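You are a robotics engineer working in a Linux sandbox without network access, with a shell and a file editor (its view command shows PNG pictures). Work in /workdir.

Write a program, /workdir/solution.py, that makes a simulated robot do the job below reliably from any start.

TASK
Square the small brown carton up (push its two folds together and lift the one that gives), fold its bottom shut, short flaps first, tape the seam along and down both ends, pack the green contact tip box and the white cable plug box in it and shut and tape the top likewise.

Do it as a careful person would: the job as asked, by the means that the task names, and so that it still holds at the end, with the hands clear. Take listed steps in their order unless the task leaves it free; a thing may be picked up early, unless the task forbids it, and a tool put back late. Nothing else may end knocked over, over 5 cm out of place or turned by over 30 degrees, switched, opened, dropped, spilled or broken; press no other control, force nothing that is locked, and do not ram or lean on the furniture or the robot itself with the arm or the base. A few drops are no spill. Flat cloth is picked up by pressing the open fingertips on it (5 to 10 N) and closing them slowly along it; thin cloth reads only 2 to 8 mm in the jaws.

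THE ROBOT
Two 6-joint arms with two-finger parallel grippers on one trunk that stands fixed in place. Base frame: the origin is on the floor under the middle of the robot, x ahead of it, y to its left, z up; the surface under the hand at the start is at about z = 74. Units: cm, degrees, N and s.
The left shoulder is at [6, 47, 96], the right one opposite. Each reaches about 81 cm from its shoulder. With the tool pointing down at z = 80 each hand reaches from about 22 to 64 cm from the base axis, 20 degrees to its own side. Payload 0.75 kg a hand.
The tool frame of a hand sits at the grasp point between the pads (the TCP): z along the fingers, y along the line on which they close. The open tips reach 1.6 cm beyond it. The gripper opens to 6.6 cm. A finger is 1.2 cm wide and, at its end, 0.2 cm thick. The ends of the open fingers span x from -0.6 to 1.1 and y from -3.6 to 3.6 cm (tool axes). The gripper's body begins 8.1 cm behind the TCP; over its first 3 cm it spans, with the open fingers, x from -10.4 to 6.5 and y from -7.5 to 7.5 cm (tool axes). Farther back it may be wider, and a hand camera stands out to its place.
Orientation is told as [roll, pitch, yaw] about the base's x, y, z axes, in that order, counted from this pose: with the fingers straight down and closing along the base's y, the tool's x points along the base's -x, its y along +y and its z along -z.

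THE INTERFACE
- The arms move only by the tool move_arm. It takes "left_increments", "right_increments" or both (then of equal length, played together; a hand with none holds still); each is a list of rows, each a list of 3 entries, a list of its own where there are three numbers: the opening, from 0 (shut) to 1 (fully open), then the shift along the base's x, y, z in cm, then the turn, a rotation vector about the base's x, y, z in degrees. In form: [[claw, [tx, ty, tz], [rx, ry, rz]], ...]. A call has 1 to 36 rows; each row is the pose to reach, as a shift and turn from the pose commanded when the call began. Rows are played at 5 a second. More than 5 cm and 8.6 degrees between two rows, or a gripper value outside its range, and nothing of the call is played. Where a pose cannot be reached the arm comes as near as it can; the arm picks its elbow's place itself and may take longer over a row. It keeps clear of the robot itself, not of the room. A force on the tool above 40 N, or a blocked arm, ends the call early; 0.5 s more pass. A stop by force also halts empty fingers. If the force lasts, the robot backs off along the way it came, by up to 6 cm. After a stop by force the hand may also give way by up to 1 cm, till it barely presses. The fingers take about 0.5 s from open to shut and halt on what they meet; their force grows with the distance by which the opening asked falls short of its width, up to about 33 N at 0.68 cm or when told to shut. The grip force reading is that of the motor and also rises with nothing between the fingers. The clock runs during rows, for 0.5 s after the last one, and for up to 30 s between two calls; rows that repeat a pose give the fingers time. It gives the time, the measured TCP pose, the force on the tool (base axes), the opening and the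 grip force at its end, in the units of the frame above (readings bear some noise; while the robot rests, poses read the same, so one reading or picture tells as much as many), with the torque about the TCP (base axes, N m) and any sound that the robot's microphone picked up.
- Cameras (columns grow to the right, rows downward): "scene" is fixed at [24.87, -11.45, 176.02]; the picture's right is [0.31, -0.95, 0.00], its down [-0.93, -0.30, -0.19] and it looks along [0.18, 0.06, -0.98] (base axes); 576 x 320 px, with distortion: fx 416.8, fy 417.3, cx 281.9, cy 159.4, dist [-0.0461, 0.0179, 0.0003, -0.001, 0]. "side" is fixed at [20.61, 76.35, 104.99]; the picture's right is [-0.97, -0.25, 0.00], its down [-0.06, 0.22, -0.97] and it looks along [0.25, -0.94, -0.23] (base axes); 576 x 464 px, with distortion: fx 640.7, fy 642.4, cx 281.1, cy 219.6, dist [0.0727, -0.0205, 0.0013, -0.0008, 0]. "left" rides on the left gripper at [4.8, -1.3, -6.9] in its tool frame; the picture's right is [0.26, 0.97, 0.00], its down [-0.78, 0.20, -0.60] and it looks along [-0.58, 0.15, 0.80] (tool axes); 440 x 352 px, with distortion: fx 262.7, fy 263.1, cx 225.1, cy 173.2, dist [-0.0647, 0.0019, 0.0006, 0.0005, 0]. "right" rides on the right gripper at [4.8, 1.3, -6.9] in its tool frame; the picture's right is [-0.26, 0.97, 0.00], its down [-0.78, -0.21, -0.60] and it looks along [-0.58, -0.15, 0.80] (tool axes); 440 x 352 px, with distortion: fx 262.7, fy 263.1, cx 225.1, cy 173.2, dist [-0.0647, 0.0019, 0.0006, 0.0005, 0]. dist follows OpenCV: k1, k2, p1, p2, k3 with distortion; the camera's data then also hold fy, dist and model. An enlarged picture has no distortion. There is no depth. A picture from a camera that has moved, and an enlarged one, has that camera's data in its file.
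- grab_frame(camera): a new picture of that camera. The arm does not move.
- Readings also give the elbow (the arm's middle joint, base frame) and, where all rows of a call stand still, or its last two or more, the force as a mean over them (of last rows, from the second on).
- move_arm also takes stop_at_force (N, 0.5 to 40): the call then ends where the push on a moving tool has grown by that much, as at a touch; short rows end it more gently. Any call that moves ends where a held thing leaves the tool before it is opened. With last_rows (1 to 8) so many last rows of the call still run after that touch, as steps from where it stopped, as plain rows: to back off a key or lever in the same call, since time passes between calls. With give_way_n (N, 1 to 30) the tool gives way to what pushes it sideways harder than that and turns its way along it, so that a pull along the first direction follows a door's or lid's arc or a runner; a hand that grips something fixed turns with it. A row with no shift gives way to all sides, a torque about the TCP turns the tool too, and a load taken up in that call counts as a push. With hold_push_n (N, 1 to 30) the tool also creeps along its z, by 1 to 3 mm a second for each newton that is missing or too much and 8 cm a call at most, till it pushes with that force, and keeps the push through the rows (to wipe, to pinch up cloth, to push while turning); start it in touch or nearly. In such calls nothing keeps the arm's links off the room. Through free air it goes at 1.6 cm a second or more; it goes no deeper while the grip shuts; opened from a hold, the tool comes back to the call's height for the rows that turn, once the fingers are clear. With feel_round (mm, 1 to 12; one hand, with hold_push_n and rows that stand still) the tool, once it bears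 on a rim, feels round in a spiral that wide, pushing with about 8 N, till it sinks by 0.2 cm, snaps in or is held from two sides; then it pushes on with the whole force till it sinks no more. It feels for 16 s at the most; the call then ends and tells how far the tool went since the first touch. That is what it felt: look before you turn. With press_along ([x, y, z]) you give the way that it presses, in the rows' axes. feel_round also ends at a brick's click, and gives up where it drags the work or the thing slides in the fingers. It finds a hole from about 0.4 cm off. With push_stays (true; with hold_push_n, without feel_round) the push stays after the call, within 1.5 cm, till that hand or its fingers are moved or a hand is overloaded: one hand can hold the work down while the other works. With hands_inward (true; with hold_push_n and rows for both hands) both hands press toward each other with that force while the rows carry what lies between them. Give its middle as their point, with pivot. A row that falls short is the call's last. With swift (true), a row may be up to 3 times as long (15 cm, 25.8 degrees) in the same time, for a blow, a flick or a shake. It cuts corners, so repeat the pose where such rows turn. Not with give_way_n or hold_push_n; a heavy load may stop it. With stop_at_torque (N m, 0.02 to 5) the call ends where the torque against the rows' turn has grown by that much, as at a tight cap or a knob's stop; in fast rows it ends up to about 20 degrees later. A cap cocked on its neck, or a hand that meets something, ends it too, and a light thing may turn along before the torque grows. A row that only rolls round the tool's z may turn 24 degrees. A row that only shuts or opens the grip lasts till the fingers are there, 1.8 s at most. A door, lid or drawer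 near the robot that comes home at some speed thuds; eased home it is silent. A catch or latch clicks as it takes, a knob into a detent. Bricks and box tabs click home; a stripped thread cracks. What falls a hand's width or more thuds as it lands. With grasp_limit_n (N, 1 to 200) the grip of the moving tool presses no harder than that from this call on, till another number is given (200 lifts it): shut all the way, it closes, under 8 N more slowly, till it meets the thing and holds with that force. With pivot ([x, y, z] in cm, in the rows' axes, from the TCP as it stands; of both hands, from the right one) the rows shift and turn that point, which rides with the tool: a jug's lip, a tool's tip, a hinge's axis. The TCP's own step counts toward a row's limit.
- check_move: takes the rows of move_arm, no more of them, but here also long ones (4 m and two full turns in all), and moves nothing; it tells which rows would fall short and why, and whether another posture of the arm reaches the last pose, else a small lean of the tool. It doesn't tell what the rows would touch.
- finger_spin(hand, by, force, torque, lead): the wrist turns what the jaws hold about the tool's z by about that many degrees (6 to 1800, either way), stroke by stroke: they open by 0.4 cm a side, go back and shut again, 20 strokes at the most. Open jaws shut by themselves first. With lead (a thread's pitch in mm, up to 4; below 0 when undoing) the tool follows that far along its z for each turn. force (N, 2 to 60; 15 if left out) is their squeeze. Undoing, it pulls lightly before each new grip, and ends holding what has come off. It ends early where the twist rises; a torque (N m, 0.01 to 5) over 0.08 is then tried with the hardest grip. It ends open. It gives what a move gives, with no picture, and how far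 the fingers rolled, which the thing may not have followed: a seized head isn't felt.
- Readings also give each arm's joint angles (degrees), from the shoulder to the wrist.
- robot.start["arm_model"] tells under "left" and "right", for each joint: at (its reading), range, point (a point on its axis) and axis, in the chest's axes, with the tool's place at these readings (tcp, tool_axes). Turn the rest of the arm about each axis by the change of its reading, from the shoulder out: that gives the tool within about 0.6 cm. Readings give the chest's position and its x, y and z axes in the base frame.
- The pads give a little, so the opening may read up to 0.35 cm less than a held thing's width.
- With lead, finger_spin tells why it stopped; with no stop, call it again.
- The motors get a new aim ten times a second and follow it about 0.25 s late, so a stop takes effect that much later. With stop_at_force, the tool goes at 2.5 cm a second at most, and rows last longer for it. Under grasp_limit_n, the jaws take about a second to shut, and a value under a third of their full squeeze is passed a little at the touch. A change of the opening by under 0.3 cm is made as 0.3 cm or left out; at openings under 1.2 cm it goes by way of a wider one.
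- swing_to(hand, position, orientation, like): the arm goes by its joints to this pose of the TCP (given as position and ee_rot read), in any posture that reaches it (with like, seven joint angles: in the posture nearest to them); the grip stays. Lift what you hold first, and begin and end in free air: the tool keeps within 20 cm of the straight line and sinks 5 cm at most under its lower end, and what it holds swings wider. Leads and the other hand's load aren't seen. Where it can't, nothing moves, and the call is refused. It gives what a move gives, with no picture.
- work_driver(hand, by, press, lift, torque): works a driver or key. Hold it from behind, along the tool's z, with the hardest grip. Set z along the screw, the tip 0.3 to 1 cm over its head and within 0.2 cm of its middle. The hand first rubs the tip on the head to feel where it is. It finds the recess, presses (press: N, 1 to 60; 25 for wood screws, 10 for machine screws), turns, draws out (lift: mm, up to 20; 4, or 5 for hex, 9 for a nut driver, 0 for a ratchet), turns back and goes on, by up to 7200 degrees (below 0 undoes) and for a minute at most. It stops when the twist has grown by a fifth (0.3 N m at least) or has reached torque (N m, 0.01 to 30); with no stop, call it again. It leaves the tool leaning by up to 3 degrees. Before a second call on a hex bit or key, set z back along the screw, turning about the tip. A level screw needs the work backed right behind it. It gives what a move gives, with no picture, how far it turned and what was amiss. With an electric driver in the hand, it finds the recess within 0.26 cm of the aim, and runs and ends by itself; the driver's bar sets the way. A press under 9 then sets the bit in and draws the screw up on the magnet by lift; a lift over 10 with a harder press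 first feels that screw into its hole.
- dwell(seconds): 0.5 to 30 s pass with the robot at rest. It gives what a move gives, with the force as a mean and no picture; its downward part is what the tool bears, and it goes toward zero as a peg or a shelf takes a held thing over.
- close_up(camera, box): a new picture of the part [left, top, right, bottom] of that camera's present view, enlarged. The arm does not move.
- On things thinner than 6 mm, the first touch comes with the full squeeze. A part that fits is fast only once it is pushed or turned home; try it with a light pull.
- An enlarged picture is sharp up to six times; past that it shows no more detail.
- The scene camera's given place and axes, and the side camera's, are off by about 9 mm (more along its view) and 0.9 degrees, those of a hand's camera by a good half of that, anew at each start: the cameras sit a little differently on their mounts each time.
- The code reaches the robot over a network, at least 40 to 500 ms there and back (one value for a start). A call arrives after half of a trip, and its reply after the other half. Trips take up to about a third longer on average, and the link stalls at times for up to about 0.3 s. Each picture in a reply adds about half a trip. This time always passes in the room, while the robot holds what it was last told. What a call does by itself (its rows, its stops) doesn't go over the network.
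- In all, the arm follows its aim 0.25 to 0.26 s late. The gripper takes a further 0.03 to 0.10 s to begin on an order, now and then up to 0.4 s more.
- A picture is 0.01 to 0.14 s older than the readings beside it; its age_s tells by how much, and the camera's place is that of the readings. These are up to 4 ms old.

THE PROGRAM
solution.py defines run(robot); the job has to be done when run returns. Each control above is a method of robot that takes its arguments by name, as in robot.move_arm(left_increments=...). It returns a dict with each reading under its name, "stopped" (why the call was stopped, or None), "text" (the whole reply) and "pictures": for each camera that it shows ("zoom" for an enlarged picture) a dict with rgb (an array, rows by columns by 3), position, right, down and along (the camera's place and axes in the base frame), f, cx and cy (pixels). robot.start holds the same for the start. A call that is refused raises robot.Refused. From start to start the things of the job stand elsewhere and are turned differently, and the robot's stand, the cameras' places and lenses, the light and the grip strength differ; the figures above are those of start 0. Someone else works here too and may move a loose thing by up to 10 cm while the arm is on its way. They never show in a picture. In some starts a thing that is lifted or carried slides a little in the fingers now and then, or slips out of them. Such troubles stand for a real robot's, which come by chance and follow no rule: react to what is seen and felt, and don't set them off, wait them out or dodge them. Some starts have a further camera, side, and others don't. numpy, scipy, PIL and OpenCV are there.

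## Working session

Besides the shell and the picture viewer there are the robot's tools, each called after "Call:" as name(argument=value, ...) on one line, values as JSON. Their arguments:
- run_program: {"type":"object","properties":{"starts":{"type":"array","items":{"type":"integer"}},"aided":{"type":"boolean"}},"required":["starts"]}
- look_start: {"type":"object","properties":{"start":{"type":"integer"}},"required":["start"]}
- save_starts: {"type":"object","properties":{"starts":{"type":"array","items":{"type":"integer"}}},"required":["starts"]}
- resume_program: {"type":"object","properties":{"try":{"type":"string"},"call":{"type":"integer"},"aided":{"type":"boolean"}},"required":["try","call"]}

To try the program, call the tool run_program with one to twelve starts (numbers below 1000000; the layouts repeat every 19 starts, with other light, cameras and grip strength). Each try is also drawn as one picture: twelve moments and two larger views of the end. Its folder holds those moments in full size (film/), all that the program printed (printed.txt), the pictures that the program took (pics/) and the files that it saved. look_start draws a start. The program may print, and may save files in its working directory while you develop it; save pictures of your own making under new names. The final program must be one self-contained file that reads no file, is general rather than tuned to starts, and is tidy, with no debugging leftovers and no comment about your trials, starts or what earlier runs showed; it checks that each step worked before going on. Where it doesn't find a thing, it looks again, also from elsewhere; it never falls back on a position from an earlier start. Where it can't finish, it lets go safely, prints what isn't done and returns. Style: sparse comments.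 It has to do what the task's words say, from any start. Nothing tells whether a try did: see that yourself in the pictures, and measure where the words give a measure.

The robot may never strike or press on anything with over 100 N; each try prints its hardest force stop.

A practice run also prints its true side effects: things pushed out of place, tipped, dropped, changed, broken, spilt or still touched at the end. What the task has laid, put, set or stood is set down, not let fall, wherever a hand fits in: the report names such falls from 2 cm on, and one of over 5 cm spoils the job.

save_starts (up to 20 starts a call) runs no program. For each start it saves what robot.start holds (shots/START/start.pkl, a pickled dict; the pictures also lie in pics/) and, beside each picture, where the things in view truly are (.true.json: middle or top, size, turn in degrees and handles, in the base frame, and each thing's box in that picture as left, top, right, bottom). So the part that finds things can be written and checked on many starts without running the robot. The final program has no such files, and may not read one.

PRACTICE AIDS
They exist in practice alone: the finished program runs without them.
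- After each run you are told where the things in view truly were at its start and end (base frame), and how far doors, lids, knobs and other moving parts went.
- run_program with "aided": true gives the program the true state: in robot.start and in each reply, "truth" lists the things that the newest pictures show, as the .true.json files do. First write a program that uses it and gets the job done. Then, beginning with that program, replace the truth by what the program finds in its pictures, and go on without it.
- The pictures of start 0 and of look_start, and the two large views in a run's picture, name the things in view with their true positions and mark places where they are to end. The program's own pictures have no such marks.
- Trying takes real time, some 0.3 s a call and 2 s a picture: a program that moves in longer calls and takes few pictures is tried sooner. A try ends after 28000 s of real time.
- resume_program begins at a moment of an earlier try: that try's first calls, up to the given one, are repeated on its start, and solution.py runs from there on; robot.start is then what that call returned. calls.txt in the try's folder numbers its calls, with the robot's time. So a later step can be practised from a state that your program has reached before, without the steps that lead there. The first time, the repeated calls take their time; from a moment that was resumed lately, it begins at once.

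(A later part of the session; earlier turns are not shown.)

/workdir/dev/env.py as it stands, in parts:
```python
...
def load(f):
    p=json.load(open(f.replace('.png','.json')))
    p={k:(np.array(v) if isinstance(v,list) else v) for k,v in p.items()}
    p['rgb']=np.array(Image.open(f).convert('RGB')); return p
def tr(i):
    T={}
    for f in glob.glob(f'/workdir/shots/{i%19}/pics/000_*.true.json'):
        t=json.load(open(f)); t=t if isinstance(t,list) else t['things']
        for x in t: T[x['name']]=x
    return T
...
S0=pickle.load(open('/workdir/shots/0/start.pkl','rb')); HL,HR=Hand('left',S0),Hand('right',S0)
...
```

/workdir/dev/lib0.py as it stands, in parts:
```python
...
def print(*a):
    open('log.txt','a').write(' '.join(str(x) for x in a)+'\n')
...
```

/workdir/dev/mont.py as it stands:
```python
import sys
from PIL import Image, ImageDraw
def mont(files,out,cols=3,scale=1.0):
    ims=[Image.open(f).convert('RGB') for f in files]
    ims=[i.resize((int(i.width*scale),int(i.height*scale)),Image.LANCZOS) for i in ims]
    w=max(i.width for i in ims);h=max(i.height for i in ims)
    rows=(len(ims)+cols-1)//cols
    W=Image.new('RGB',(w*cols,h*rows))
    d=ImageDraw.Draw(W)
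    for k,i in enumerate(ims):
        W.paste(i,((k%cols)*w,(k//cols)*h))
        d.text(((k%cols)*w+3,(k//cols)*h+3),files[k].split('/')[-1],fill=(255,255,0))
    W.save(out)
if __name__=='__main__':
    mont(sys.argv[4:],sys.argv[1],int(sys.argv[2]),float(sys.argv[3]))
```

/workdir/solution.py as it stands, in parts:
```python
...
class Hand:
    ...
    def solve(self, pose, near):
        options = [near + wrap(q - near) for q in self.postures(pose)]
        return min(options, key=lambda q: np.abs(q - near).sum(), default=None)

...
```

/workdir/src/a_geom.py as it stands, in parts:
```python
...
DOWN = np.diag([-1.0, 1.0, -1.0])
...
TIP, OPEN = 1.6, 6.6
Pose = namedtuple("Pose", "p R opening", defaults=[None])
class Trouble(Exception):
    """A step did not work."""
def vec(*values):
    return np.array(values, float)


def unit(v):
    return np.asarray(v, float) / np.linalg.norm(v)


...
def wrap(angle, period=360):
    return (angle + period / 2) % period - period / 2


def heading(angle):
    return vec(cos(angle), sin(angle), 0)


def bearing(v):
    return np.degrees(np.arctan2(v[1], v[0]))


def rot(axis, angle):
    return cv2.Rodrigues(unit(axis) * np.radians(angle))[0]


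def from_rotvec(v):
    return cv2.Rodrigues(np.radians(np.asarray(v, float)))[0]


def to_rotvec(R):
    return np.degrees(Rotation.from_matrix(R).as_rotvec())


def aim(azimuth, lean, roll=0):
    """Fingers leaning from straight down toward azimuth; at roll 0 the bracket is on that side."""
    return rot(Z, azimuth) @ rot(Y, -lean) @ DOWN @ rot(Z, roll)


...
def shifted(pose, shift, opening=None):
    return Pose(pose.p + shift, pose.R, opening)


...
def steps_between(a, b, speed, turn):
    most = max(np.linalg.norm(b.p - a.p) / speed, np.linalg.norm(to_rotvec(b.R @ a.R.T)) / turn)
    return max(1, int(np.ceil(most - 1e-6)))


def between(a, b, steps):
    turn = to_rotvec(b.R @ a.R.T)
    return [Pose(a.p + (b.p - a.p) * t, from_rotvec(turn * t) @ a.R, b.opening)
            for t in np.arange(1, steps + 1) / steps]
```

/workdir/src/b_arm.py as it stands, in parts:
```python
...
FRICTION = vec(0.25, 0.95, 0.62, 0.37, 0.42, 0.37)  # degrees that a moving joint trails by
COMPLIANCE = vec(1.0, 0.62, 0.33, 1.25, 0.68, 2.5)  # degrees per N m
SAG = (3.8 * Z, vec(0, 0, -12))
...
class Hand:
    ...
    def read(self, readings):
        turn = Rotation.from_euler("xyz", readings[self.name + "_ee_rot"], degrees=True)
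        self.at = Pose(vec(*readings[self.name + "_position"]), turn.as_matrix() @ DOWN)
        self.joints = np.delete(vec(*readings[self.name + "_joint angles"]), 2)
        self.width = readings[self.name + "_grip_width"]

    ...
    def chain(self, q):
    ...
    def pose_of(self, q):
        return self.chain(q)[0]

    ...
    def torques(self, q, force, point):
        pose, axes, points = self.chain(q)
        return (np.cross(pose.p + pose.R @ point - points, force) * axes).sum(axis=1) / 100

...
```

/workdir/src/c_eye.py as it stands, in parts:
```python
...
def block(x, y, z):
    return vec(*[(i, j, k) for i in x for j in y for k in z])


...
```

View /workdir/start0/pics/000_scene.png

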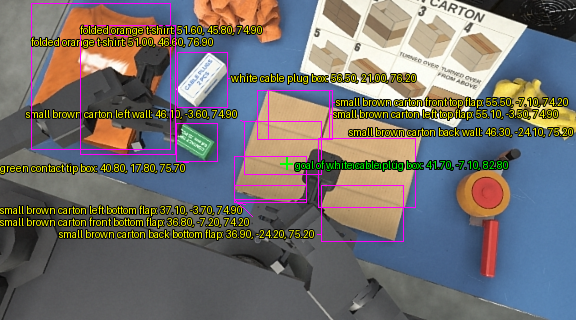

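```bash
cd /workdir; sed -n '/^# ---- dev/,$p' runs/040_start0/solution.py | sed -n '38,200p'; cat runs/040_start0/log.txt | cut -c1-220 | head -80
```

```text
out=[]
_sw=Arms.swing
def _sw2(self,h,q):
    a=h.joints; P=np.array([h.pose_of(a+(q-a)*t).p for t in np.linspace(0,1,30)]); d=unit(P[-1]-P[0])
    s=f'sink {min(P[0,2],P[-1,2])-P[:,2].min():.1f} dev {np.linalg.norm(np.cross(P-P[0],d),axis=1).max():.1f} dq {np.round(q-a)}'
    try: r=_sw(self,h,q)
    except Exception: log('SW no ',s); raise
    log('SW ok ',s,np.abs(h.joints-q).max()); return r
Arms.swing=_sw2
def run(robot):
    try: run2(robot)
    except Exception as e: log(repr(e))
    pickle.dump((out,REC),open('held.pkl','wb'))
def run2(robot):
    robot=Spy(robot); A=Arms(robot); rng=np.random.default_rng(1)
    def home(h): A.swing(h,h.best_posture([Pose(vec(24,-h.side*55,110),aim(0,10))])[1])
    for h in (A.left,A.right): A.move({h:shifted(h.goal,Z*4,OPEN)}); home(h)
    robot.grab_frame(camera='scene'); T=things(robot.truth)
    def see(h,n):
        for cam in ('scene','side',h.name):
            robot.grab_frame(camera=cam); t=things(robot.truth)
            if n in t: out.append((h.name,h.at.p,h.at.R,h.joints,h.solve(h.command,h.joints),h.width,t[n])); return
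    g=T['green contact tip box']; h=A.left; P=vec(*g['centre']); P[2]=76.3
    t=max([Pose(P,aim(g['yaw']+k,0),OPEN) for k in (0,180)],key=lambda t:-abs(h.best_posture([t])[1][5]))
    A.swing(h,h.best_posture([shifted(t,Z*12),t])[1]); A.move({h:[shifted(t,Z*4),t]},speed=1.2); show(h); A.move({h:[t._replace(opening=0)]*4}); show(h)
    A.move({h:shifted(t,Z*22)}); n=0
    while n<32 and h.width>4:
        t=Pose(vec(rng.uniform(32,52),rng.uniform(-15,22),rng.uniform(92,102)),aim(rng.uniform(-120,10),rng.uniform(0,85),rng.choice([0,0,0,90,-90,180])))
        Q=[q for q in h.postures(t) if h.margin([t],q)>8 and np.abs(q-h.joints).max()<130]
        if not Q: continue
        try: A.swing(h,Q[rng.integers(len(Q))])
        except robot.Refused: continue
        if n%2: A.move({h:shifted(t,unit(rng.normal(size=3))*1.5*(h.stretch(t)<57))}); show(h)
        see(h,'green contact tip box'); n+=1
    home(h); h=A.right
    robot.grab_frame(camera='scene'); g=things(robot.truth).get('red tape gun')
    if g:
        t=Pose(vec(*g['handles'][0][:2],76.2)+4.8*heading(g['yaw']),aim(g['yaw'],25,180),5.3)
        A.swing(h,h.postures(shifted(t,Z*14))[0]); A.move({h:[shifted(t,Z*5,5.3),t]},speed=1.2); show(h); A.move({h:[t._replace(opening=0)]*4}); show(h)
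        GT=aim(0,25,180).T; h.load=(3*Z,GT@vec(8.4,.6,.2))
        for z in (3,15,30): A.move({h:shifted(t,Z*z)}); show(h); see(h,'red tape gun')
        def gun(p,az,ph):
            s=heading(az); w=np.cross(Z,s); G=rot(w,ph)@np.column_stack([-Z,-s,w]); return Pose(p+G@vec(-18.35,3.3,-.9),G@aim(0,25,180))
        c=vec(44,-15,92.9); s=heading(120)
        ps=[gun(c+s*a+Z*z,120,ph) for a,z,ph in ((-22,2,3),(-16,0,12),(-14,-5,12),(-13,1,12),(-6,1,15),(0,1,15),(8,1,20),(12,1,50),(13,1,70),(13,-5,70),(13,-5,40),(-16,0,12),(-16,-13,12),(-13.5,-13,12),(-13.5,-10,12),(-13.5,-7,12),(-10,-7,15),(-6,-7,15),(0,-7,15),(8,-7,20),(12,-7,50),(13,-13,70),(13,-13,40))]
        m,q=h.best_posture(ps[:5]); log(m,q); A.swing(h,q)
        for t in ps: A.move({h:t},speed=1); show(h,np.round(h.joints[3:])); see(h,'red tape gun')
    pickle.dump((out,REC),open('held.pkl','wb'))
SW ok  sink 0.0 dev 8.2 dq [-71. -49.  39.   5.   1. -70.] 0.92
SW ok  sink 0.0 dev 10.0 dq [-89. -46.  50.   5. -13. -88.] 1.12
SW ok  sink 0.0 dev 9.9 dq [ 69.  60. -25.  -5. -27. -35.] 0.65
 l [40.65 17.75 76.17] e [-0.15 -0.05 -0.13] er [-0.   0.  -0.5] w 6.61
 l [40.6  17.75 76.08] e [-0.2  -0.05 -0.22] er [ 0.1  0.1 -0.5] w 4.99
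SW ok  sink 0.0 dev 0.5 dq [  5.  -9.  27. -26. -34. -54.] 2.62
  refused swing_to it found no way there; nothing moved
SW no  sink 0.0 dev 11.8 dq [   2.   19.  -42. -129. -104.   74.]
SW ok  sink 0.0 dev 0.5 dq [ -4. -21.  14.   1. -24. -30.] 2.12
 l [ 41.89  21.51 102.75] e [ 0.04  0.07 -0.35] er [ 0.5  0.5 -0.1] w 4.99
  refused swing_to it found no way there; nothing moved
SW no  sink 0.0 dev 3.3 dq [ 18.  35.  -8.  61. -61. 123.]
  refused swing_to it found no way there; nothing moved
SW no  sink 0.0 dev 1.7 dq [ -1.   5.  19. -19. -49.  93.]
SW ok  sink 0.0 dev 0.8 dq [ 12.  14. -19.  12.  35.  98.] 1.65
  refused swing_to it found no way there; nothing moved
SW no  sink 0.0 dev 8.3 dq [ 11.  26.  -8.  98. -87. -22.]
SW ok  sink 1.1 dev 5.4 dq [ 24.  32. -20. -87.  -3. -10.] 1.02
 l [38.04 -5.69 96.74] e [ 0.11 -0.08 -1.31] er [ 1.   0.8 -0.2] w 4.99
SW ok  sink 0.0 dev 2.3 dq [-16. -15.  39. -46. -11.  40.] 2.69
  refused swing_to it found no way there; nothing moved
SW no  sink 0.1 dev 3.3 dq [ -4.   8. -47.  15. -64.  52.]
SW ok  sink 0.0 dev 6.3 dq [-12. -21. -18. 123.   1. -27.] 2.46
 l [40.83 16.31 96.82] e [-0.12 -0.05 -0.23] er [ 0.3  0.4 -0. ] w 4.99
  refused swing_to it found no way there; nothing moved
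SW no  sink 0.0 dev 8.5 dq [  1.  24. -10. -62. -81. 110.]
SW ok  sink 0.0 dev 1.1 dq [ 18.  14. -15. -10.  -6.  96.] 0.76
  refused swing_to it found no way there; nothing moved
SW no  sink 0.5 dev 0.8 dq [ -6.  15. -29.  40.  17. 107.]
SW ok  sink 0.0 dev 1.3 dq [-24.  -7.   8.  -9. -16. -90.] 2.91
 l [50.97 12.33 99.19] e [ 0.01  0.09 -0.73] er [0.7 0.9 0.2] w 4.99
SW ok  sink 1.9 dev 4.4 dq [  1.   4.   1.  90.  22. -48.] 1.16
SW ok  sink 0.3 dev 1.8 dq [-23.   2.  16.  43.  28.  42.] 0.95
 l [38.7  12.81 95.86] e [-0.05 -0.03 -0.32] er [ 0.2  0.2 -0.2] w 4.99
SW ok  sink 3.0 dev 2.0 dq [ 26. -16.  -7. -83. -28.  19.] 2.37
SW ok  sink 0.0 dev 1.2 dq [  -6.  -19.   20.  -33.  -29. -123.] 1.99
 l [38.57 21.51 98.88] e [-0.26  0.09 -0.46] er [ 0.3  0.6 -0. ] w 4.96
SW ok  sink 6.2 dev 9.4 dq [-18.  28.  -8. 119.  43.  15.] 0.59
  refused swing_to it found no way there; nothing moved
SW no  sink 2.9 dev 4.2 dq [ 29. -21.  14.   7. -99.  61.]
SW ok  sink 0.4 dev 1.6 dq [ 17.   7. -26. -39. -23.  49.] 1.12
 l [39.66  3.47 91.48] e [ 0.01  0.14 -0.48] er [ 0.5 -0.  -0.1] w 4.96
SW ok  sink 0.0 dev 0.4 dq [-18.  -2.   1.  23.  12.  70.] 1.73
  refused swing_to it found no way there; nothing moved
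SW no  sink 0.0 dev 5.4 dq [ 35. -38.  37.  47. -86. -84.]
SW ok  sink 0.0 dev 1.3 dq [ -1.   4. -16. -48.  17. -74.] 2.69
 l [47.34 19.81 91.16] e [-0.08 -0.05 -0.83] er [ 0.4  0.7 -0.4] w 4.96
  refused swing_to it found no way there; nothing moved
SW no  sink 0.0 dev 14.0 dq [  47.    9.  -23.  108. -112.  -31.]
SW ok  sink 0.0 dev 1.6 dq [ 30.  -8.  -1.  -4. -11.  36.] 2.76
  refused swing_to it found no way there; nothing moved
SW no  sink 2.6 dev 3.9 dq [ 13.   2.  22. -18. -84.  51.]
SW ok  sink 2.3 dev 4.1 dq [  8.  21. -21. -84.  -2. -35.] 3.63
 l [48.46 -0.28 92.52] e [-0.24  0.05 -1.27] er [ 1.   0.9 -0.1] w 4.96
SW ok  sink 4.2 dev 6.9 dq [-34. -22.  28. 129. -15.   2.] 3.21
  refused swing_to it found no way there; nothing moved
SW no  sink 0.0 dev 8.1 dq [ 41.   3.  -6.  73. -71.  49.]
SW ok  sink 0.0 dev 2.8 dq [ 17. -19.  29.  58. -23. -45.] 2.63
 l [ 39.07   6.52 100.4 ] e [-0.06 -0.05 -0.7 ] er [ 0.5  0.2 -0.2] w 4.96
  refused swing_to it found no way there; nothing moved
SW no  sink 0.0 dev 7.0 dq [  23.   32.  -71.   24. -100.   20.]
SW ok  sink 0.0 dev 2.7 dq [-25.   7. -10. -63.  51.  25.] 0.67
SW ok  sink 0.0 dev 1.1 dq [ 20.  -2.  -3. -25. -32. 129.] 0.46
 l [35.78  6.87 94.28] e [-0.08 -0.03 -0.38] er [ 0.6  0.4 -0.2] w 4.96
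  refused swing_to it found no way there; nothing moved
SW no  sink 0.0 dev 7.7 dq [ 21.  -5.   8.  80. -91.  -8.]
SW ok  sink 2.0 dev 1.8 dq [ 20.  -0.  -2. -81. -13.  34.] 0.86
  refused swing_to it found no way there; nothing moved
SW no  sink 0.0 dev 8.3 dq [ 11.  -4.  33. 110. -85. -83.]
  refused swing_to it found no way there; nothing moved
SW no  sink 0.0 dev 1.1 dq [ -9.  24. -37.  54.  -5. 108.]
  refused swing_to it found no way there; nothing moved
SW no  sink 0.0 dev 4.8 dq [-38.  11.  -4. -41. -80.   7.]
  refused swing_to it found no way there; nothing moved
SW no  sink 0.0 dev 10.7 dq [ -37.   -1.   -0. -119.  -68.   82.]
SW ok  sink 0.0 dev 1.9 dq [-20. -18.   3.  30.  26. -40.] 2.23
 l [ 38.5   18.8  100.92] e [ 0.1 -0.  -0.2] er [0.5 0.2 0. ] w 4.96
SW ok  sink 0.5 dev 0.9 dq [  0.  29. -31.  55.   2.   6.] 1.05
  refused swing_to it found no way there; nothing moved
SW no  sink 0.0 dev 3.7 dq [  4. -29.  58.  69. -38.  35.]
```

```bash
cd /workdir; cat > /tmp/an1.py <<'E'
exec(open('/workdir/dev/env.py').read())
for st in (0,11,8):
    out,REC=pickle.load(open(f'/workdir/runs/040_start{st}/held.pkl','rb'))
    print(st,len(out),sum(o[0]=='left' for o in out))
    for o in [o for o in out if o[0]=='left'][:3]+[o for o in out if o[0]=='right'][:3]: print(o[0],o[1],o[3],o[6])
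E
python3 /tmp/an1.py
```

```text
0 58 32
left [42.11 20.4  91.45] [  44.9   13.7  104.5  -26.1   49.4 -116.6] {'name': 'green contact tip box', 'centre': [42.1, 20.5, 91.0], 'size': [10.0, 5.0, 3.5], 'yaw': 4.0, 'tilt': 26, 'foot_top_z': [87.3, 94.8]}
left [ 41.89  21.51 102.75] [  40.    -8.   117.   -21.8   28.2 -150.8] {'name': 'green contact tip box', 'centre': [42.1, 21.5, 102.9], 'size': [10.0, 5.0, 3.5], 'yaw': -24.0, 'tilt': 48, 'foot_top_z': [97.9, 107.8]}
left [35.01 15.42 97.64] [ 51.7   7.6  97.9 -10.3  63.3 -52.3] {'name': 'green contact tip box', 'centre': [34.7, 15.3, 97.2], 'size': [10.0, 5.0, 3.5], 'yaw': 72.0, 'tilt': 14, 'foot_top_z': [94.9, 99.6]}
right [ 41.71 -56.65  79.04] [-21.6  16.7 132.7  53.7  15.  100.1] {'name': 'red tape gun', 'centre': [46.2, -54.3, 79.7], 'size': [30.7, 12.5, 5.8], 'yaw': 6.0, 'tilt': 5, 'foot_top_z': [75.3, 84.1], 'handles': [[37.1, -57.0, 80.3]]}
right [ 42.13 -56.76  91.32] [-21.6  -2.  126.1  21.4  35.4 134.7] {'name': 'red tape gun', 'centre': [46.4, -54.4, 91.9], 'size': [30.7, 12.5, 5.8], 'yaw': 6.0, 'tilt': 5, 'foot_top_z': [87.6, 96.2], 'handles': [[37.3, -57.2, 92.5]]}
right [ 41.84 -56.86 106.45] [-21.8 -12.  105.9  13.4  64.3 146.4] {'name': 'red tape gun', 'centre': [46.1, -54.4, 107.0], 'size': [30.7, 12.5, 5.8], 'yaw': 7.0, 'tilt': 5, 'foot_top_z': [102.6, 111.4], 'handles': [[37.0, -57.2, 107.7]]}
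11 58 32
left [42.01 20.34 91.29] [  45.    13.8  104.5  -25.7   49.5 -116.9] {'name': 'green contact tip box', 'centre': [42.0, 20.5, 90.8], 'size': [10.0, 5.0, 3.5], 'yaw': 4.0, 'tilt': 23, 'foot_top_z': [87.1, 94.5]}
left [ 41.92  21.52 102.57] [  39.9   -7.8  117.   -21.7   28.2 -150.8] {'name': 'green contact tip box', 'centre': [42.1, 21.6, 101.9], 'size': [10.0, 5.0, 3.5], 'yaw': -25.0, 'tilt': 43, 'foot_top_z': [97.2, 106.6]}
left [35.   15.49 97.55] [ 51.5   7.6  98.  -10.   63.1 -53. ] {'name': 'green contact tip box', 'centre': [35.3, 15.3, 97.1], 'size': [10.0, 5.0, 3.5], 'yaw': 73.0, 'tilt': 14, 'foot_top_z': [94.7, 99.5]}
right [ 40.56 -55.97  79.29] [-19.1  14.1 136.8  56.7   9.7 106.4] {'name': 'red tape gun', 'centre': [45.0, -52.8, 80.0], 'size': [30.7, 12.5, 5.8], 'yaw': 5.0, 'tilt': 2, 'foot_top_z': [76.6, 83.3], 'handles': [[35.9, -55.4, 80.2]]}
right [ 40.52 -56.03  91.46] [-19.2  -6.  130.4  15.3  32.6 149. ] {'name': 'red tape gun', 'centre': [44.7, -53.5, 91.9], 'size': [30.7, 12.5, 5.8], 'yaw': 5.0, 'tilt': 4, 'foot_top_z': [88.0, 95.8], 'handles': [[35.6, -56.0, 92.4]]}
right [ 40.6  -56.27 106.37] [-19.5 -15.5 109.4   9.1  62.4 157.6] {'name': 'red tape gun', 'centre': [44.8, -54.2, 106.8], 'size': [30.7, 12.5, 5.8], 'yaw': 3.0, 'tilt': 5, 'foot_top_z': [102.7, 111.0], 'handles': [[35.6, -56.3, 107.5]]}
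8 26 0
right [ 42.15 -60.04  79.  ] [-27.5  18.9 128.6  51.   19.4  96.4] {'name': 'red tape gun', 'centre': [46.5, -57.0, 79.4], 'size': [30.7, 12.5, 5.8], 'yaw': 10.0, 'tilt': 10, 'foot_top_z': [73.8, 85.0], 'handles': [[37.7, -60.4, 80.8]]}
right [ 42.45 -60.33  91.3 ] [-27.6   1.3 122.   24.2  38.7 126.4] {'name': 'red tape gun', 'centre': [46.7, -57.3, 90.6], 'size': [30.7, 12.5, 5.8], 'yaw': 11.0, 'tilt': 24, 'foot_top_z': [81.5, 99.8], 'handles': [[38.6, -60.7, 94.4]]}
right [ 42.29 -60.29 106.34] [-27.7  -8.4 102.5  16.2  65.9 138.9] {'name': 'red tape gun', 'centre': [46.4, -57.4, 105.6], 'size': [30.7, 12.5, 5.8], 'yaw': 11.0, 'tilt': 24, 'foot_top_z': [96.5, 114.7], 'handles': [[38.3, -60.7, 109.4]]}
```

```bash
cd /workdir; cat > /tmp/an2.py <<'E'
exec(open('/workdir/dev/env.py').read())
def grav(h,q,load=0):
    pose,axes,pts=h.chain(q)
    el,wr=pts[2],pts[3]
    ms=[(0.8,(pts[0]+el)/2,2),(0.7,(el+wr)/2,4),(0.1,wr,5),(0.7,pose.p-10*pose.R[:,2]+0.0*pose.R[:,0],6),(load,pose.p,6)]
    t=np.zeros(6)
    for m,c,n in ms:
        tt=(np.cross(c-pts,-9.81*m*Z)*axes).sum(1)/100; t[:n]+=tt[:n]
    return t
for st in (0,11):
    out,REC=pickle.load(open(f'/workdir/runs/040_start{st}/held.pkl','rb'))
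    L=[o for o in out if o[0]=='left']; h=HL
    def res(x,mode):
        r=[]
        for _,p,R,q,qc,w,t in L:
            g=grav(h,q,.2)
            dq=x[6:12].copy()
            if mode>=1: dq+=x[12:18]*g
            if mode>=2: dq+=x[18:24]*np.sign(g)
            if mode>=3: dq+=x[24:30]*np.clip((qc-q)/FRICTION,-1,1)
            if mode==-1: dq*=0
            P=h.pose_of(q+dq); P0=h.pose_of(q); P=Pose(P.p+p-P0.p,P.R@P0.R.T@R)
            c=P.p+P.R@x[:3]; B=P.R@from_rotvec(x[3:6])@DOWN
            hz=np.abs(B[2])@vec(5,2.5,1.75)
            tilt=np.degrees(np.arccos(abs(B[2,2])))
            r.append(np.r_[c-t['centre'],wrap(bearing(B[:,0])-t['yaw'],180)*.1*(tilt<50),0.1*(tilt-t['tilt'])])
        return np.array(r)
    for mode in (-1,0,1,2,3):
        f=least_squares(lambda x:np.r_[res(x,mode).ravel(),x[6:]*.02],np.zeros(30),loss='soft_l1',f_scale=.3)
        print(st,mode,'rms',res(f.x,mode).std(0),'\n   ',f.x[:6],f.x[6:12],f.x[12:18],f.x[18:24],f.x[24:])
E
python3 /tmp/an2.py
```

```text
0 -1 rms [0.39 0.3  0.3  0.06 0.11] 
    [ 0.01 -0.1   0.1   1.54  1.15 -0.93] [0. 0. 0. 0. 0. 0.] [0. 0. 0. 0. 0. 0.] [0. 0. 0. 0. 0. 0.] [0. 0. 0. 0. 0. 0.]
0 0 rms [0.08 0.1  0.09 0.04 0.03] 
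    [ 0.28 -0.05  0.21  0.12  2.27  1.6 ] [-0.67 -0.23  0.47  2.73 -1.    0.14] [0. 0. 0. 0. 0. 0.] [0. 0. 0. 0. 0. 0.] [0. 0. 0. 0. 0. 0.]
0 1 rms [0.08 0.1  0.06 0.04 0.03] 
    [ 0.29 -0.03  0.23  0.07  2.32  1.68] [-0.68 -0.63  1.18  2.8  -1.02  0.14] [ 0.    0.05 -0.16 -0.16 -0.17  0.  ] [0. 0. 0. 0. 0. 0.] [0. 0. 0. 0. 0. 0.]
0 2 rms [0.07 0.1  0.06 0.04 0.03] 
    [ 0.28 -0.03  0.23  0.08  2.32  1.66] [-0.68 -0.3   0.57  2.8  -1.06  0.14] [ 0.    0.04 -0.15  0.02 -0.4   0.  ] [ 0.   -0.3   0.57 -0.11  0.12  0.01] [0. 0. 0. 0. 0. 0.]
0 3 rms [0.07 0.09 0.06 0.04 0.03] 
    [ 0.28 -0.03  0.24  0.08  2.31  1.67] [-0.69 -0.28  0.53  2.77 -1.    0.15] [ 0.    0.05 -0.12  0.15 -0.32  0.  ] [-0.   -0.28  0.53 -0.01  0.11  0.04] [0.05 0.08 0.07 0.22 0.02 0.02]
11 -1 rms [0.25 0.26 0.19 0.03 0.08] 
    [-0.24 -0.    0.66 -0.34 -1.23 -0.97] [0. 0. 0. 0. 0. 0.] [0. 0. 0. 0. 0. 0.] [0. 0. 0. 0. 0. 0.] [0. 0. 0. 0. 0. 0.]
11 0 rms [0.07 0.07 0.08 0.02 0.03] 
    [-0.4   0.    0.56  0.13 -1.53 -1.8 ] [ 0.14  0.37 -0.47 -1.32  0.84  0.08] [0. 0. 0. 0. 0. 0.] [0. 0. 0. 0. 0. 0.] [0. 0. 0. 0. 0. 0.]
11 1 rms [0.07 0.07 0.08 0.02 0.03] 
    [-0.39  0.    0.55  0.1  -1.51 -1.79] [ 0.14  0.4  -0.37 -1.31  0.84  0.08] [ 0.   -0.   -0.03 -0.11 -0.05  0.  ] [0. 0. 0. 0. 0. 0.] [0. 0. 0. 0. 0. 0.]
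11 2 rms [0.07 0.07 0.07 0.02 0.03] 
    [-0.39  0.01  0.57  0.1  -1.51 -1.78] [ 0.14  0.15 -0.19 -1.31  0.85  0.08] [ 0.    0.01 -0.01 -0.2   0.25  0.  ] [ 0.    0.15 -0.19  0.05 -0.18 -0.04] [0. 0. 0. 0. 0. 0.]
11 3 rms [0.07 0.06 0.07 0.02 0.03] 
    [-0.39  0.01  0.57  0.11 -1.52 -1.79] [ 0.15  0.14 -0.26 -1.33  0.85  0.08] [ 0.    0.01  0.02 -0.49  0.2  -0.  ] [-0.    0.14 -0.26  0.11 -0.16 -0.04] [-0.01 -0.01  0.03 -0.19 -0.05 -0.09]
```

```bash
cd /workdir; python3 -c "import cv2; print(cv2.__version__, hasattr(cv2,'SIFT_create'))"; python3 dev/mont.py m1.png 3 1 shots/0/pics/000_right.png shots/8/pics/000_right.png shots/11/pics/000_right.png shots/0/pics/000_left.png shots/8/pics/000_left.png shots/14/pics/000_right.png; cat shots/0/pics/000_right.json
```

```text
4.12.0 True
{"position": [21.46, -11.09, 114.94], "right": [0.2545, 0.967, -0.0107], "down": [0.7787, -0.1985, 0.5952], "along": [0.5735, -0.1598, -0.8035], "f": 262.7, "cx": 225.1, "cy": 173.2, "fy": 263.1, "dist": [-0.0647, 0.0019, 0.0006, 0.0005, 0], "model": "radial", "age_s": 0.031}
```

View /workdir/m1.png

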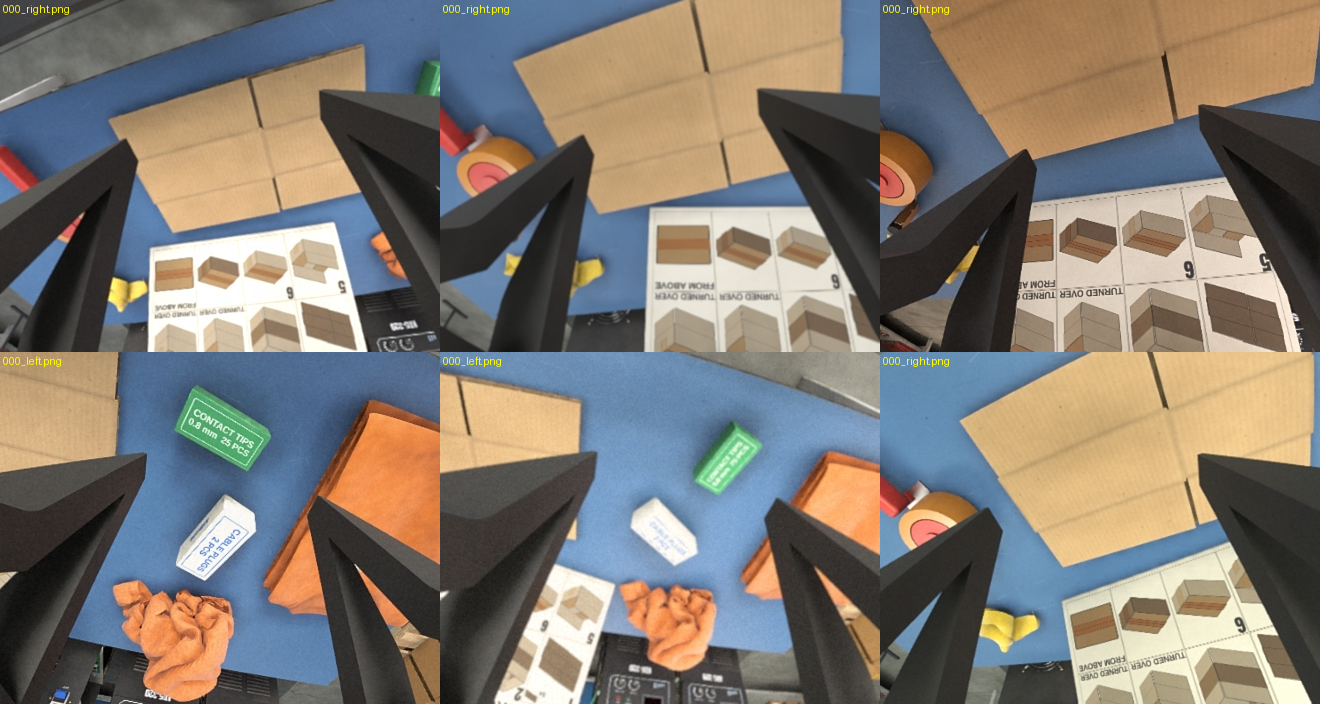

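```bash
cd /workdir
cat > /tmp/an3.py <<'E'
exec(open('/workdir/dev/env.py').read())
for st in (0,11,8):
    out,REC=pickle.load(open(f'/workdir/runs/040_start{st}/held.pkl','rb'))
    h=HL
    L=[r for r in REC if r[1]=='left' and r[8]==False][4:]
    if len(L)>5:
        def res(x): return np.array([r[3]-r[2]-FRICTION*r[5]-COMPLIANCE*(h.torques(r[2],*SAG)+h.torques(r[2],x[0]*Z,vec(0,0,0))) for r in L])
        f=least_squares(lambda x:res(x).ravel(),[0.]); print(st,'box N',f.x,res(f.x).mean(0),res(f.x).std(0))
    h=HR
    L=[r for r in REC if r[1]=='right' and r[8]][:9]
    GT=aim(0,25,180).T
    def res(x): return np.array([r[3]-r[2]-FRICTION*r[5]-COMPLIANCE*(h.torques(r[2],*SAG)+h.torques(r[2],x[0]*Z,GT@vec(x[1],.6,.2))) for r in L])
    f=least_squares(lambda x:res(x).ravel(),[3.,8]); print(st,'gun N',f.x,res(f.x).mean(0),res(f.x).std(0))
    o=out[0]; h=HL if o[0]=='left' else HR
    print(np.array([np.r_[(HL if o[0]=='left' else HR).pose_of(o[3]).p-o[1]] for o in out]).std(0))
E
python3 /tmp/an3.py; python3 - <<'E'
import json,glob
t=json.load(open('/workdir/shots/0/pics/000_scene.true.json'))
for x in (t if isinstance(t,list) else t['things']):
    if 'carton' in x['name']: print({k:v for k,v in x.items() if k!='box'})
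E
```

```text
0 box N [1.88] [-0.02 -0.05  0.19  0.03 -0.03  0.09] [0.1  0.23 0.23 0.34 0.22 0.4 ]
0 gun N [2.53 1.14] [-0.11 -0.09  0.21 -0.75 -0.12  0.6 ] [0.13 0.25 0.22 2.53 0.2  2.5 ]
[0.03 0.02 0.03]
11 box N [2.16] [-0.05 -0.1   0.06  0.19  0.03 -0.13] [0.15 0.36 0.26 0.32 0.32 0.34]
11 gun N [2.37 1.42] [-0.13 -0.06  0.21 -1.01 -0.2   0.69] [0.14 0.24 0.23 4.24 0.16 4.15]
[0.02 0.03 0.03]
8 gun N [  2.82 -11.16] [-0.1  -0.13  0.14 -1.6  -0.1   1.3 ] [0.09 0.31 0.25 4.17 0.3  4.05]
[0.02 0.03 0.04]
{'name': 'small brown carton', 'centre': [46.1, -7.1, 74.2], 'size': [24.0, 10.1, 0.4], 'yaw': -90.0, 'tilt': 0, 'foot_top_z': [74.0, 74.3]}
{'name': 'small brown carton inside', 'top': [41.7, -7.1, 82.8], 'size': [22.8, 15.8], 'yaw': -90.0}
{'name': 'small brown carton left bottom flap', 'centre': [37.1, -3.7, 74.9], 'handles': [[33.7, -6.4, 75.0]], 'moves': 'turns', 'axis': [0.01, -1.0, 0.03], 'pivot': [41.4, -3.6, 74.9], 'now': 0.0, 'shut_open': [90.0, 0.0]}
{'name': 'small brown carton left wall', 'centre': [46.1, -3.6, 74.9], 'moves': 'turns', 'axis': [-1.0, -0.01, 0.0], 'pivot': [46.2, -12.1, 75.0], 'now': 2.0, 'shut_open': [90.0, 0.0]}
{'name': 'small brown carton front bottom flap', 'centre': [36.8, -7.2, 74.2], 'handles': [[33.3, -3.3, 74.2]], 'moves': 'turns', 'axis': [-0.01, 1.0, 0.0], 'pivot': [41.1, -7.2, 74.2], 'now': 0.0, 'shut_open': [90.0, 0.0]}
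{'name': 'small brown carton back bottom flap', 'centre': [36.9, -24.2, 75.2], 'handles': [[33.4, -28.1, 75.2]], 'moves': 'turns', 'axis': [0.01, -1.0, 0.0], 'pivot': [41.2, -24.1, 75.2], 'now': 0.0, 'shut_open': [90.0, 0.0]}
{'name': 'small brown carton left top flap', 'centre': [55.1, -3.5, 74.9], 'handles': [[58.6, -3.5, 74.9]], 'moves': 'turns', 'axis': [-0.01, 1.0, -0.03], 'pivot': [50.8, -3.6, 74.9], 'now': 0.0, 'shut_open': [90.0, 0.0]}
{'name': 'small brown carton back wall', 'centre': [46.3, -24.1, 75.2], 'moves': 'turns', 'axis': [-1.0, -0.01, 0.0], 'pivot': [46.3, -36.1, 75.0], 'now': 178.0, 'shut_open': [90.0, 0.0]}
{'name': 'small brown carton front top flap', 'centre': [55.5, -7.1, 74.2], 'handles': [[59.0, -7.0, 74.2]], 'moves': 'turns', 'axis': [0.01, -1.0, 0.0], 'pivot': [51.2, -7.1, 74.2], 'now': 0.0, 'shut_open': [90.0, 0.0]}
```

```bash
cd /workdir; cp -r src /tmp/src_old; cat > src/b_arm.py <<'E'
# ---------------------------------------------------------------- arms

LIMITS = vec([-175, 175], [-104, 70], [2, 178], [-175, 175], [4, 126], [-175, 175])
UPPER_ARM, FOREARM, WRIST = vec(5.955, 0, 30), 30.0, 20.0
FLANGE = rot(Y, -90) @ DOWN
FRICTION = vec(0.25, 0.95, 0.62, 0.37, 0.42, 0.37)  # degrees that a moving joint trails by
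COMPLIANCE = vec(1.0, 0.62, 0.33, 1.25, 0.68, 2.5)  # degrees per N m
SAG = (3.8 * Z, vec(0, 0, -12))
# Outline of the gripper in its tool frame: tips, rail, camera, bracket, motor.
OUTLINE = vec([0, 3.6, 1.6], [0, -3.6, 1.6], [0, 7.5, -8.5], [0, -7.5, -8.5], [0, 7.5, -11],
              [0, -7.5, -11], [6.5, 0, -7], [-10.4, 0, -8.5], [-10.4, 0, -13], [3, 0, -20], [-3, 0, -20])


class Hand:
    """One arm. Poses and joints are the true ones; only `reading` and `command` are the motors'."""

    def __init__(self, name, readings):
        self.name = name
        self.side = 1 if name == "right" else -1
        self.shoulder = vec(*readings["chest position"]) + readings["arm_model"][name]["point"][1]
        self.offsets = np.zeros(6)
        self.opening = OPEN
        self.load = None
        self.read(readings)
        self.command = self.reading
        self.restart()

    def read(self, readings):
        turn = Rotation.from_euler("xyz", readings[self.name + "_ee_rot"], degrees=True)
        self.reading = Pose(vec(*readings[self.name + "_position"]), turn.as_matrix() @ DOWN)
        self.motors = np.delete(vec(*readings[self.name + "_joint angles"]), 2)
        self.width = readings[self.name + "_grip_width"]

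    @property
    def at(self):
        return self.pose_of(self.motors + self.offsets)

    def restart(self):
        """Plan the next move from where the hand is, not from where it was meant to be."""
        self.goal, self.q = self.at, self.motors + self.offsets
        asked = self.posture(self.command)
        lag = 0 if asked is None else asked - self.motors - self.give(self.q)
        self.lag = np.clip(lag / FRICTION, -1, 1)

    def chain(self, q):
        base = rot(Z, self.side * q[0])
        elbow = self.shoulder + base @ rot(Y, q[1]) @ UPPER_ARM
        forearm = base @ rot(Y, q[1] + q[2] - 90)
        wrist = elbow + FOREARM * forearm[:, 0]
        rolled = forearm @ rot(X, self.side * q[3])
        R = rolled @ rot(Y, q[4]) @ rot(X, self.side * q[5]) @ FLANGE
        axes = [self.side * Z, base[:, 1], base[:, 1], self.side * forearm[:, 0], rolled[:, 1], self.side * R[:, 2]]
        points = [self.shoulder, self.shoulder, elbow, wrist, wrist, wrist]
        return Pose(wrist + WRIST * R[:, 2], R), np.array(axes), np.array(points)

    def pose_of(self, q):
        return self.chain(q)[0]

    def stretch(self, pose):
        return np.linalg.norm(pose.p - WRIST * pose.R[:, 2] - self.shoulder)

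    def posture(self, pose):
        d = pose.p - WRIST * pose.R[:, 2] - self.shoulder
        length, upper = np.linalg.norm(d), np.linalg.norm(UPPER_ARM)
        if length > upper + FOREARM - 0.05:
            return None
        rise = np.arctan2(d[2], np.hypot(d[0], d[1]))
        up = rise + np.arccos((upper ** 2 + length ** 2 - FOREARM ** 2) / (2 * upper * length))
        down = rise - np.arccos((FOREARM ** 2 + length ** 2 - upper ** 2) / (2 * FOREARM * length))
        q2 = 90 - np.degrees(up + np.arctan2(UPPER_ARM[0], UPPER_ARM[2]))
        q3 = 90 - np.degrees(down) - q2
        M = (rot(Z, bearing(d)) @ rot(Y, q2 + q3 - 90)).T @ pose.R @ FLANGE.T
        q5 = np.degrees(np.arccos(np.clip(M[0, 0], -1, 1)))
        q1, q4, q6 = self.side * vec(bearing(d), bearing([-M[2, 0], M[1, 0]]), bearing([M[0, 2], M[0, 1]]))
        return vec(q1, q2, q3, q4, q5, q6)

    def margin(self, path):
        """How far a path keeps from joint limits, full stretch and the straight wrist, in degrees."""
        poses = [path[0]] + [p for a, b in zip(path, path[1:]) for p in between(a, b, steps_between(a, b, 2, 4))]
        worst, last = 30.0, self.posture(path[0])
        for pose in poses:
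            q = self.posture(pose)
            if q is None:
                return 8 * (60 - max(map(self.stretch, poses)))
            worst = min(worst, (q - LIMITS[:, 0]).min(), (LIMITS[:, 1] - q).min(),
                        8 * (60.2 - self.stretch(pose)), 35 - np.abs(q - last).max())
            last = q
        return worst

    def lowest(self, pose):
        return pose.p[2] + (OUTLINE @ pose.R[2]).min()

    def raised(self, pose, floor):
        """The pose lifted clear of a height, and drawn in if that overstretches the arm."""
        if self.lowest(pose) < floor:
            pose = shifted(pose, (floor - self.lowest(pose)) * Z, pose.opening)
        while self.stretch(pose) > 59.9:
            pose = shifted(pose, unit((self.shoulder - pose.p + WRIST * pose.R[:, 2]) * vec(1, 1, 0)) / 2, pose.opening)
        return pose

    def route(self, pose, floor):
        """Up to the floor, over by the joints, and down to the pose."""
        first, last = (self.posture(self.raised(p, floor)) for p in (self.goal, pose))
        steps = int(np.abs((last - first) * vec(1, 1, 1, 0.7, 0.7, 0.5)).max() / 3) + 2
        over = [self.raised(self.pose_of(q), floor) for q in np.linspace(first, last, steps)]
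        return over[:1] + [p._replace(opening=pose.opening) for p in over[1:]] + [pose]

    def torques(self, q, force, point):
        pose, axes, points = self.chain(q)
        return (np.cross(pose.p + pose.R @ point - points, force) * axes).sum(axis=1) / 100

    def give(self, q, push=None):
        loads = [load for load in (SAG, self.load, push) if load is not None]
        return COMPLIANCE * sum(self.torques(q, *load) for load in loads)

    def advance(self, pose, push):
        """Take the pose as the goal; returns the command that allows for the joints' friction and give."""
        q = self.posture(pose)
        if q is None:
            raise Trouble(f"the {self.name} hand cannot reach {np.round(pose.p)}")
        self.lag = np.clip(self.lag + (q - self.q) / 0.12, -1, 1)
        self.goal, self.q = pose, q
        if pose.opening is not None:
            self.opening = pose.opening
        return self.pose_of(q - self.offsets + FRICTION * self.lag + self.give(q, push))._replace(opening=self.opening)


class Arms:
    def __init__(self, robot):
        self.robot = robot
        self.left, self.right = Hand("left", robot.start), Hand("right", robot.start)
        self.heard = ""

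    def call(self, control, **arguments):
        reply = getattr(self.robot, control)(**arguments)
        self.left.read(reply)
        self.right.read(reply)
        self.heard += " ".join(line for line in reply["text"].splitlines() if line.startswith("heard"))
        return reply

    def move(self, paths, speed=2.5, turn=5.5, push=None, **options):
        """Lead hands through their lists of poses in step. Returns why it was stopped, if it was."""
        paths = {hand: [path] if isinstance(path, Pose) else path for hand, path in paths.items()}
        rows = {hand: [hand.command] for hand in paths}
        for index in range(max(map(len, paths.values()))):
            targets = {hand: path[min(index, len(path) - 1)] for hand, path in paths.items()}
            steps = max(steps_between(hand.goal, target, speed, turn) for hand, target in targets.items())
            legs = {hand: between(hand.goal, target, steps) for hand, target in targets.items()}
            for step in range(steps):
                commands = {hand: hand.advance(leg[step], (push or {}).get(hand)) for hand, leg in legs.items()}
                parts = max(steps_between(rows[hand][-1], row, 4.8, 8.3) for hand, row in commands.items())
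                for hand, row in commands.items():
                    rows[hand] += between(rows[hand][-1], row, parts)
        for first in range(1, len(next(iter(rows.values()))), 36):
            for hand in paths:
                chunk = rows[hand][first:first + 36]
                options[hand.name + "_increments"] = [
                    [row.opening / OPEN, (row.p - hand.command.p).tolist(), to_rotvec(row.R @ hand.command.R.T).tolist()]
                    for row in chunk]
                hand.command = chunk[-1]
            reply = self.call("move_arm", **options)
            stopped = reply["stopped"] or ("out of reach" if "out of reach" in reply["text"] else None)
            if stopped:
                for hand in paths:
                    hand.command = hand.reading
                    hand.restart()
                return stopped
        return None

    def travel(self, targets, floor, speed=4.0):
        stopped = self.move({hand: hand.route(pose, floor) for hand, pose in targets.items()}, speed, 7.5)
        if stopped:
            raise Trouble("stopped on the way: " + stopped)


E
grep -h "reach" runs/040_start*/log.txt | cut -c1-400 | head; grep -c . runs/040_start0/calls.txt; grep -h "blocked" runs/040_start*/log.txt | cut -c1-400 | head -3
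```

```text
  >> 151 right hand out of reach, approached as far as the arm can: row 7 (row 7: the arm can't take that pose from this posture; short by 0.8 cm and 1.0 degrees)
  >> 153 right hand out of reach, approached as far as the arm can: row 2 (row 2: the arm can't take that pose from this posture; short by 0.7 cm and 0.0 degrees)
  >> 151 right hand out of reach, approached as far as the arm can: row 5 (row 5: joint 4 at its end (1 is at the shoulder); short by 0.7 cm and 1.0 degrees)
  >> 47 right hand out of reach, approached as far as the arm can: row 7 (row 7: the arm can't take that pose from this posture; short by 0.8 cm and 1.0 degrees)
  >> 49 right hand out of reach, approached as far as the arm can: row 2 (row 2: the arm can't take that pose from this posture; short by 0.7 cm and 0.0 degrees)
148
  >> 146 stopped in row 6 (right hand): the arm was blocked; the commanded pose is now the measured one
  >> 146 stopped in row 5 (right hand): the arm was blocked; the commanded pose is now the measured one
  >> 148 stopped in row 5 (right hand): the arm was blocked; the commanded pose is now the measured one
```

```bash
cd /workdir; cat > /tmp/cov.py <<'E'
exec(open('/workdir/dev/env.py').read())
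rng=np.random.default_rng(0)
def mount(h):
    p=S0['pictures'][h.name]; A=np.column_stack([p[k] for k in('right','down','along')]); return h.reading.R.T@A,h.reading.R.T@(np.array(p['position'])-h.reading.p)
MO={h.name:mount(h) for h in(HL,HR)}
def vpose(h,mid,c):
    az,lean,roll,dist=c
    R=aim(bearing(mid-h.shoulder)+h.side*az,lean,h.side*roll)
    return Pose(mid-R@(dist*vec(-.42,0,.9)+MO[h.name][1]),R)
CO=block([-12,29.1],[-13.55,13.55],[0.7])[[0,1,3,2]]
def jac(h,t,cart):
    "rows: edge points; cols: off6 mount6 carton3"
    q=h.posture(t); M,m=MO[h.name]
    pts=[];nn=[]
    for i in range(4):
        a,b=CO[i],CO[(i+1)%4]
        for u in np.linspace(.08,.92,5): pts.append((a+(b-a)*u,unit(b-a)))
    def proj(x,P):
        T=h.pose_of(q+x[:6]); A=T.R@from_rotvec(x[6:9])@M; c=T.p+T.R@(m+x[9:12])
        W=P@rot(Z,cart[2]+x[14]).T+vec(cart[0]+x[12],cart[1]+x[13],74); l=(W-c)@A; return 262*l[:,:2]/l[:,2:]+[225,173]
    P=np.array([p for p,_ in pts]); D=np.array([d for _,d in pts]); u=proj(np.zeros(15),P); d=proj(np.zeros(15),P+D)-u
    n=d[:,::-1]*[1,-1]; n/=np.linalg.norm(n,axis=1)[:,None]
    ok=(u[:,0]>5)&(u[:,0]<435)&(u[:,1]>5)&(u[:,1]<345)&((u[:,1]<100)|(np.abs(u[:,0]-225)<85))
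    J=np.array([((proj(e*.01,P)-u)*n).sum(1)/.01 for e in np.eye(15)]).T
    return J[ok]/0.7
lay=[]
for i in range(19):
    c=tr(i).get('small brown carton')
    if c: lay.append(vec(*c['centre'][:2],c['yaw']))
mids=[vec(c[0],c[1],74)+8.5*heading(c[2]) for c in lay]
cands=[]
while len(cands)<260:
    c=(round(rng.uniform(-120,120)/10)*10,round(rng.uniform(0,65)/5)*5,round(rng.uniform(-180,180)/15)*15,rng.choice([32,38]))
    for h in (HL,HR):
        T=[vpose(h,m,c) for m in mids]
        ok=[h.margin([t])>6 and h.lowest(t)>88 and t.p[0]<m[0]+14 for t,m in zip(T,mids)]
        if np.mean(ok)>.94: cands.append((h.name,c))
print(len(cands),sum(c[0]=='left' for c in cands))
L=[0,3,8,11,14]
def full(h,J):
    F=np.zeros((len(J),27)); o=0 if h is HL else 12; F[:,o:o+12]=J[:,:12]; F[:,24:]=J[:,12:]; return F.T@F
H={}
for k,(n,c) in enumerate(cands):
    h=HL if n=='left' else HR
    H[k]=[full(h,jac(h,vpose(h,mids[i],c),lay[i])) if h.posture(vpose(h,mids[i],c)) is not None else 0 for i in L]
pr=np.diag(1/np.r_[[.6,.5,.5,2,1.5,2,.35,.35,.35,.3,.3,.3]*2,[50,50,50]]**2)
E=[]
for h,ts in((HL,[Pose(vec(44,-5,93),aim(-60,75)),Pose(vec(44,15,76),aim(-40,0)),Pose(vec(44,0,76),aim(-90,45))]),(HR,[Pose(vec(40,-20,93),aim(90,40)),Pose(vec(42,-57,76),aim(0,25,180)),Pose(vec(44,-40,76),aim(90,30))])):
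    for t in ts:
        q=h.posture(t); G=np.zeros((3,27)); o=0 if h is HL else 12
        G[:,o:o+6]=np.array([(h.pose_of(q+e*.01).p-t.p)/.01 for e in np.eye(6)]).T; E.append(G)
E=np.vstack(E)
cur=[pr.copy() for _ in L]
for it in range(14):
    sc={k:np.mean([np.trace(E@np.linalg.solve(c+hh,E.T)) for c,hh in zip(cur,H[k])]) for k in H}
    k=min(sc,key=sc.get); cur=[c+hh for c,hh in zip(cur,H[k])]; n,c=cands[k]; h=HL if n=='left' else HR
    print(cands[k],'rms3d',np.sqrt(sc[k]/6).round(3),h.posture(vpose(h,mids[0],c)).round(),np.sqrt(np.diag(np.linalg.inv(cur[0])))[[0,1,2,3,4,5,12,13,14,15,16,17]]); del H[k]
E
time python3 /tmp/cov.py
```

```text
260 0Traceback (most recent call last):
  File "/tmp/cov.py", line 45, in <module>
    H[k]=[full(h,jac(h,vpose(h,mids[i],c),lay[i])) if h.posture(vpose(h,mids[i],c)) is not None else 0 for i in L]
                                                                        ~~~~^^^
IndexError: list index out of range

real	0m1.535s
user	0m1.627s
sys	0m0.068s
```

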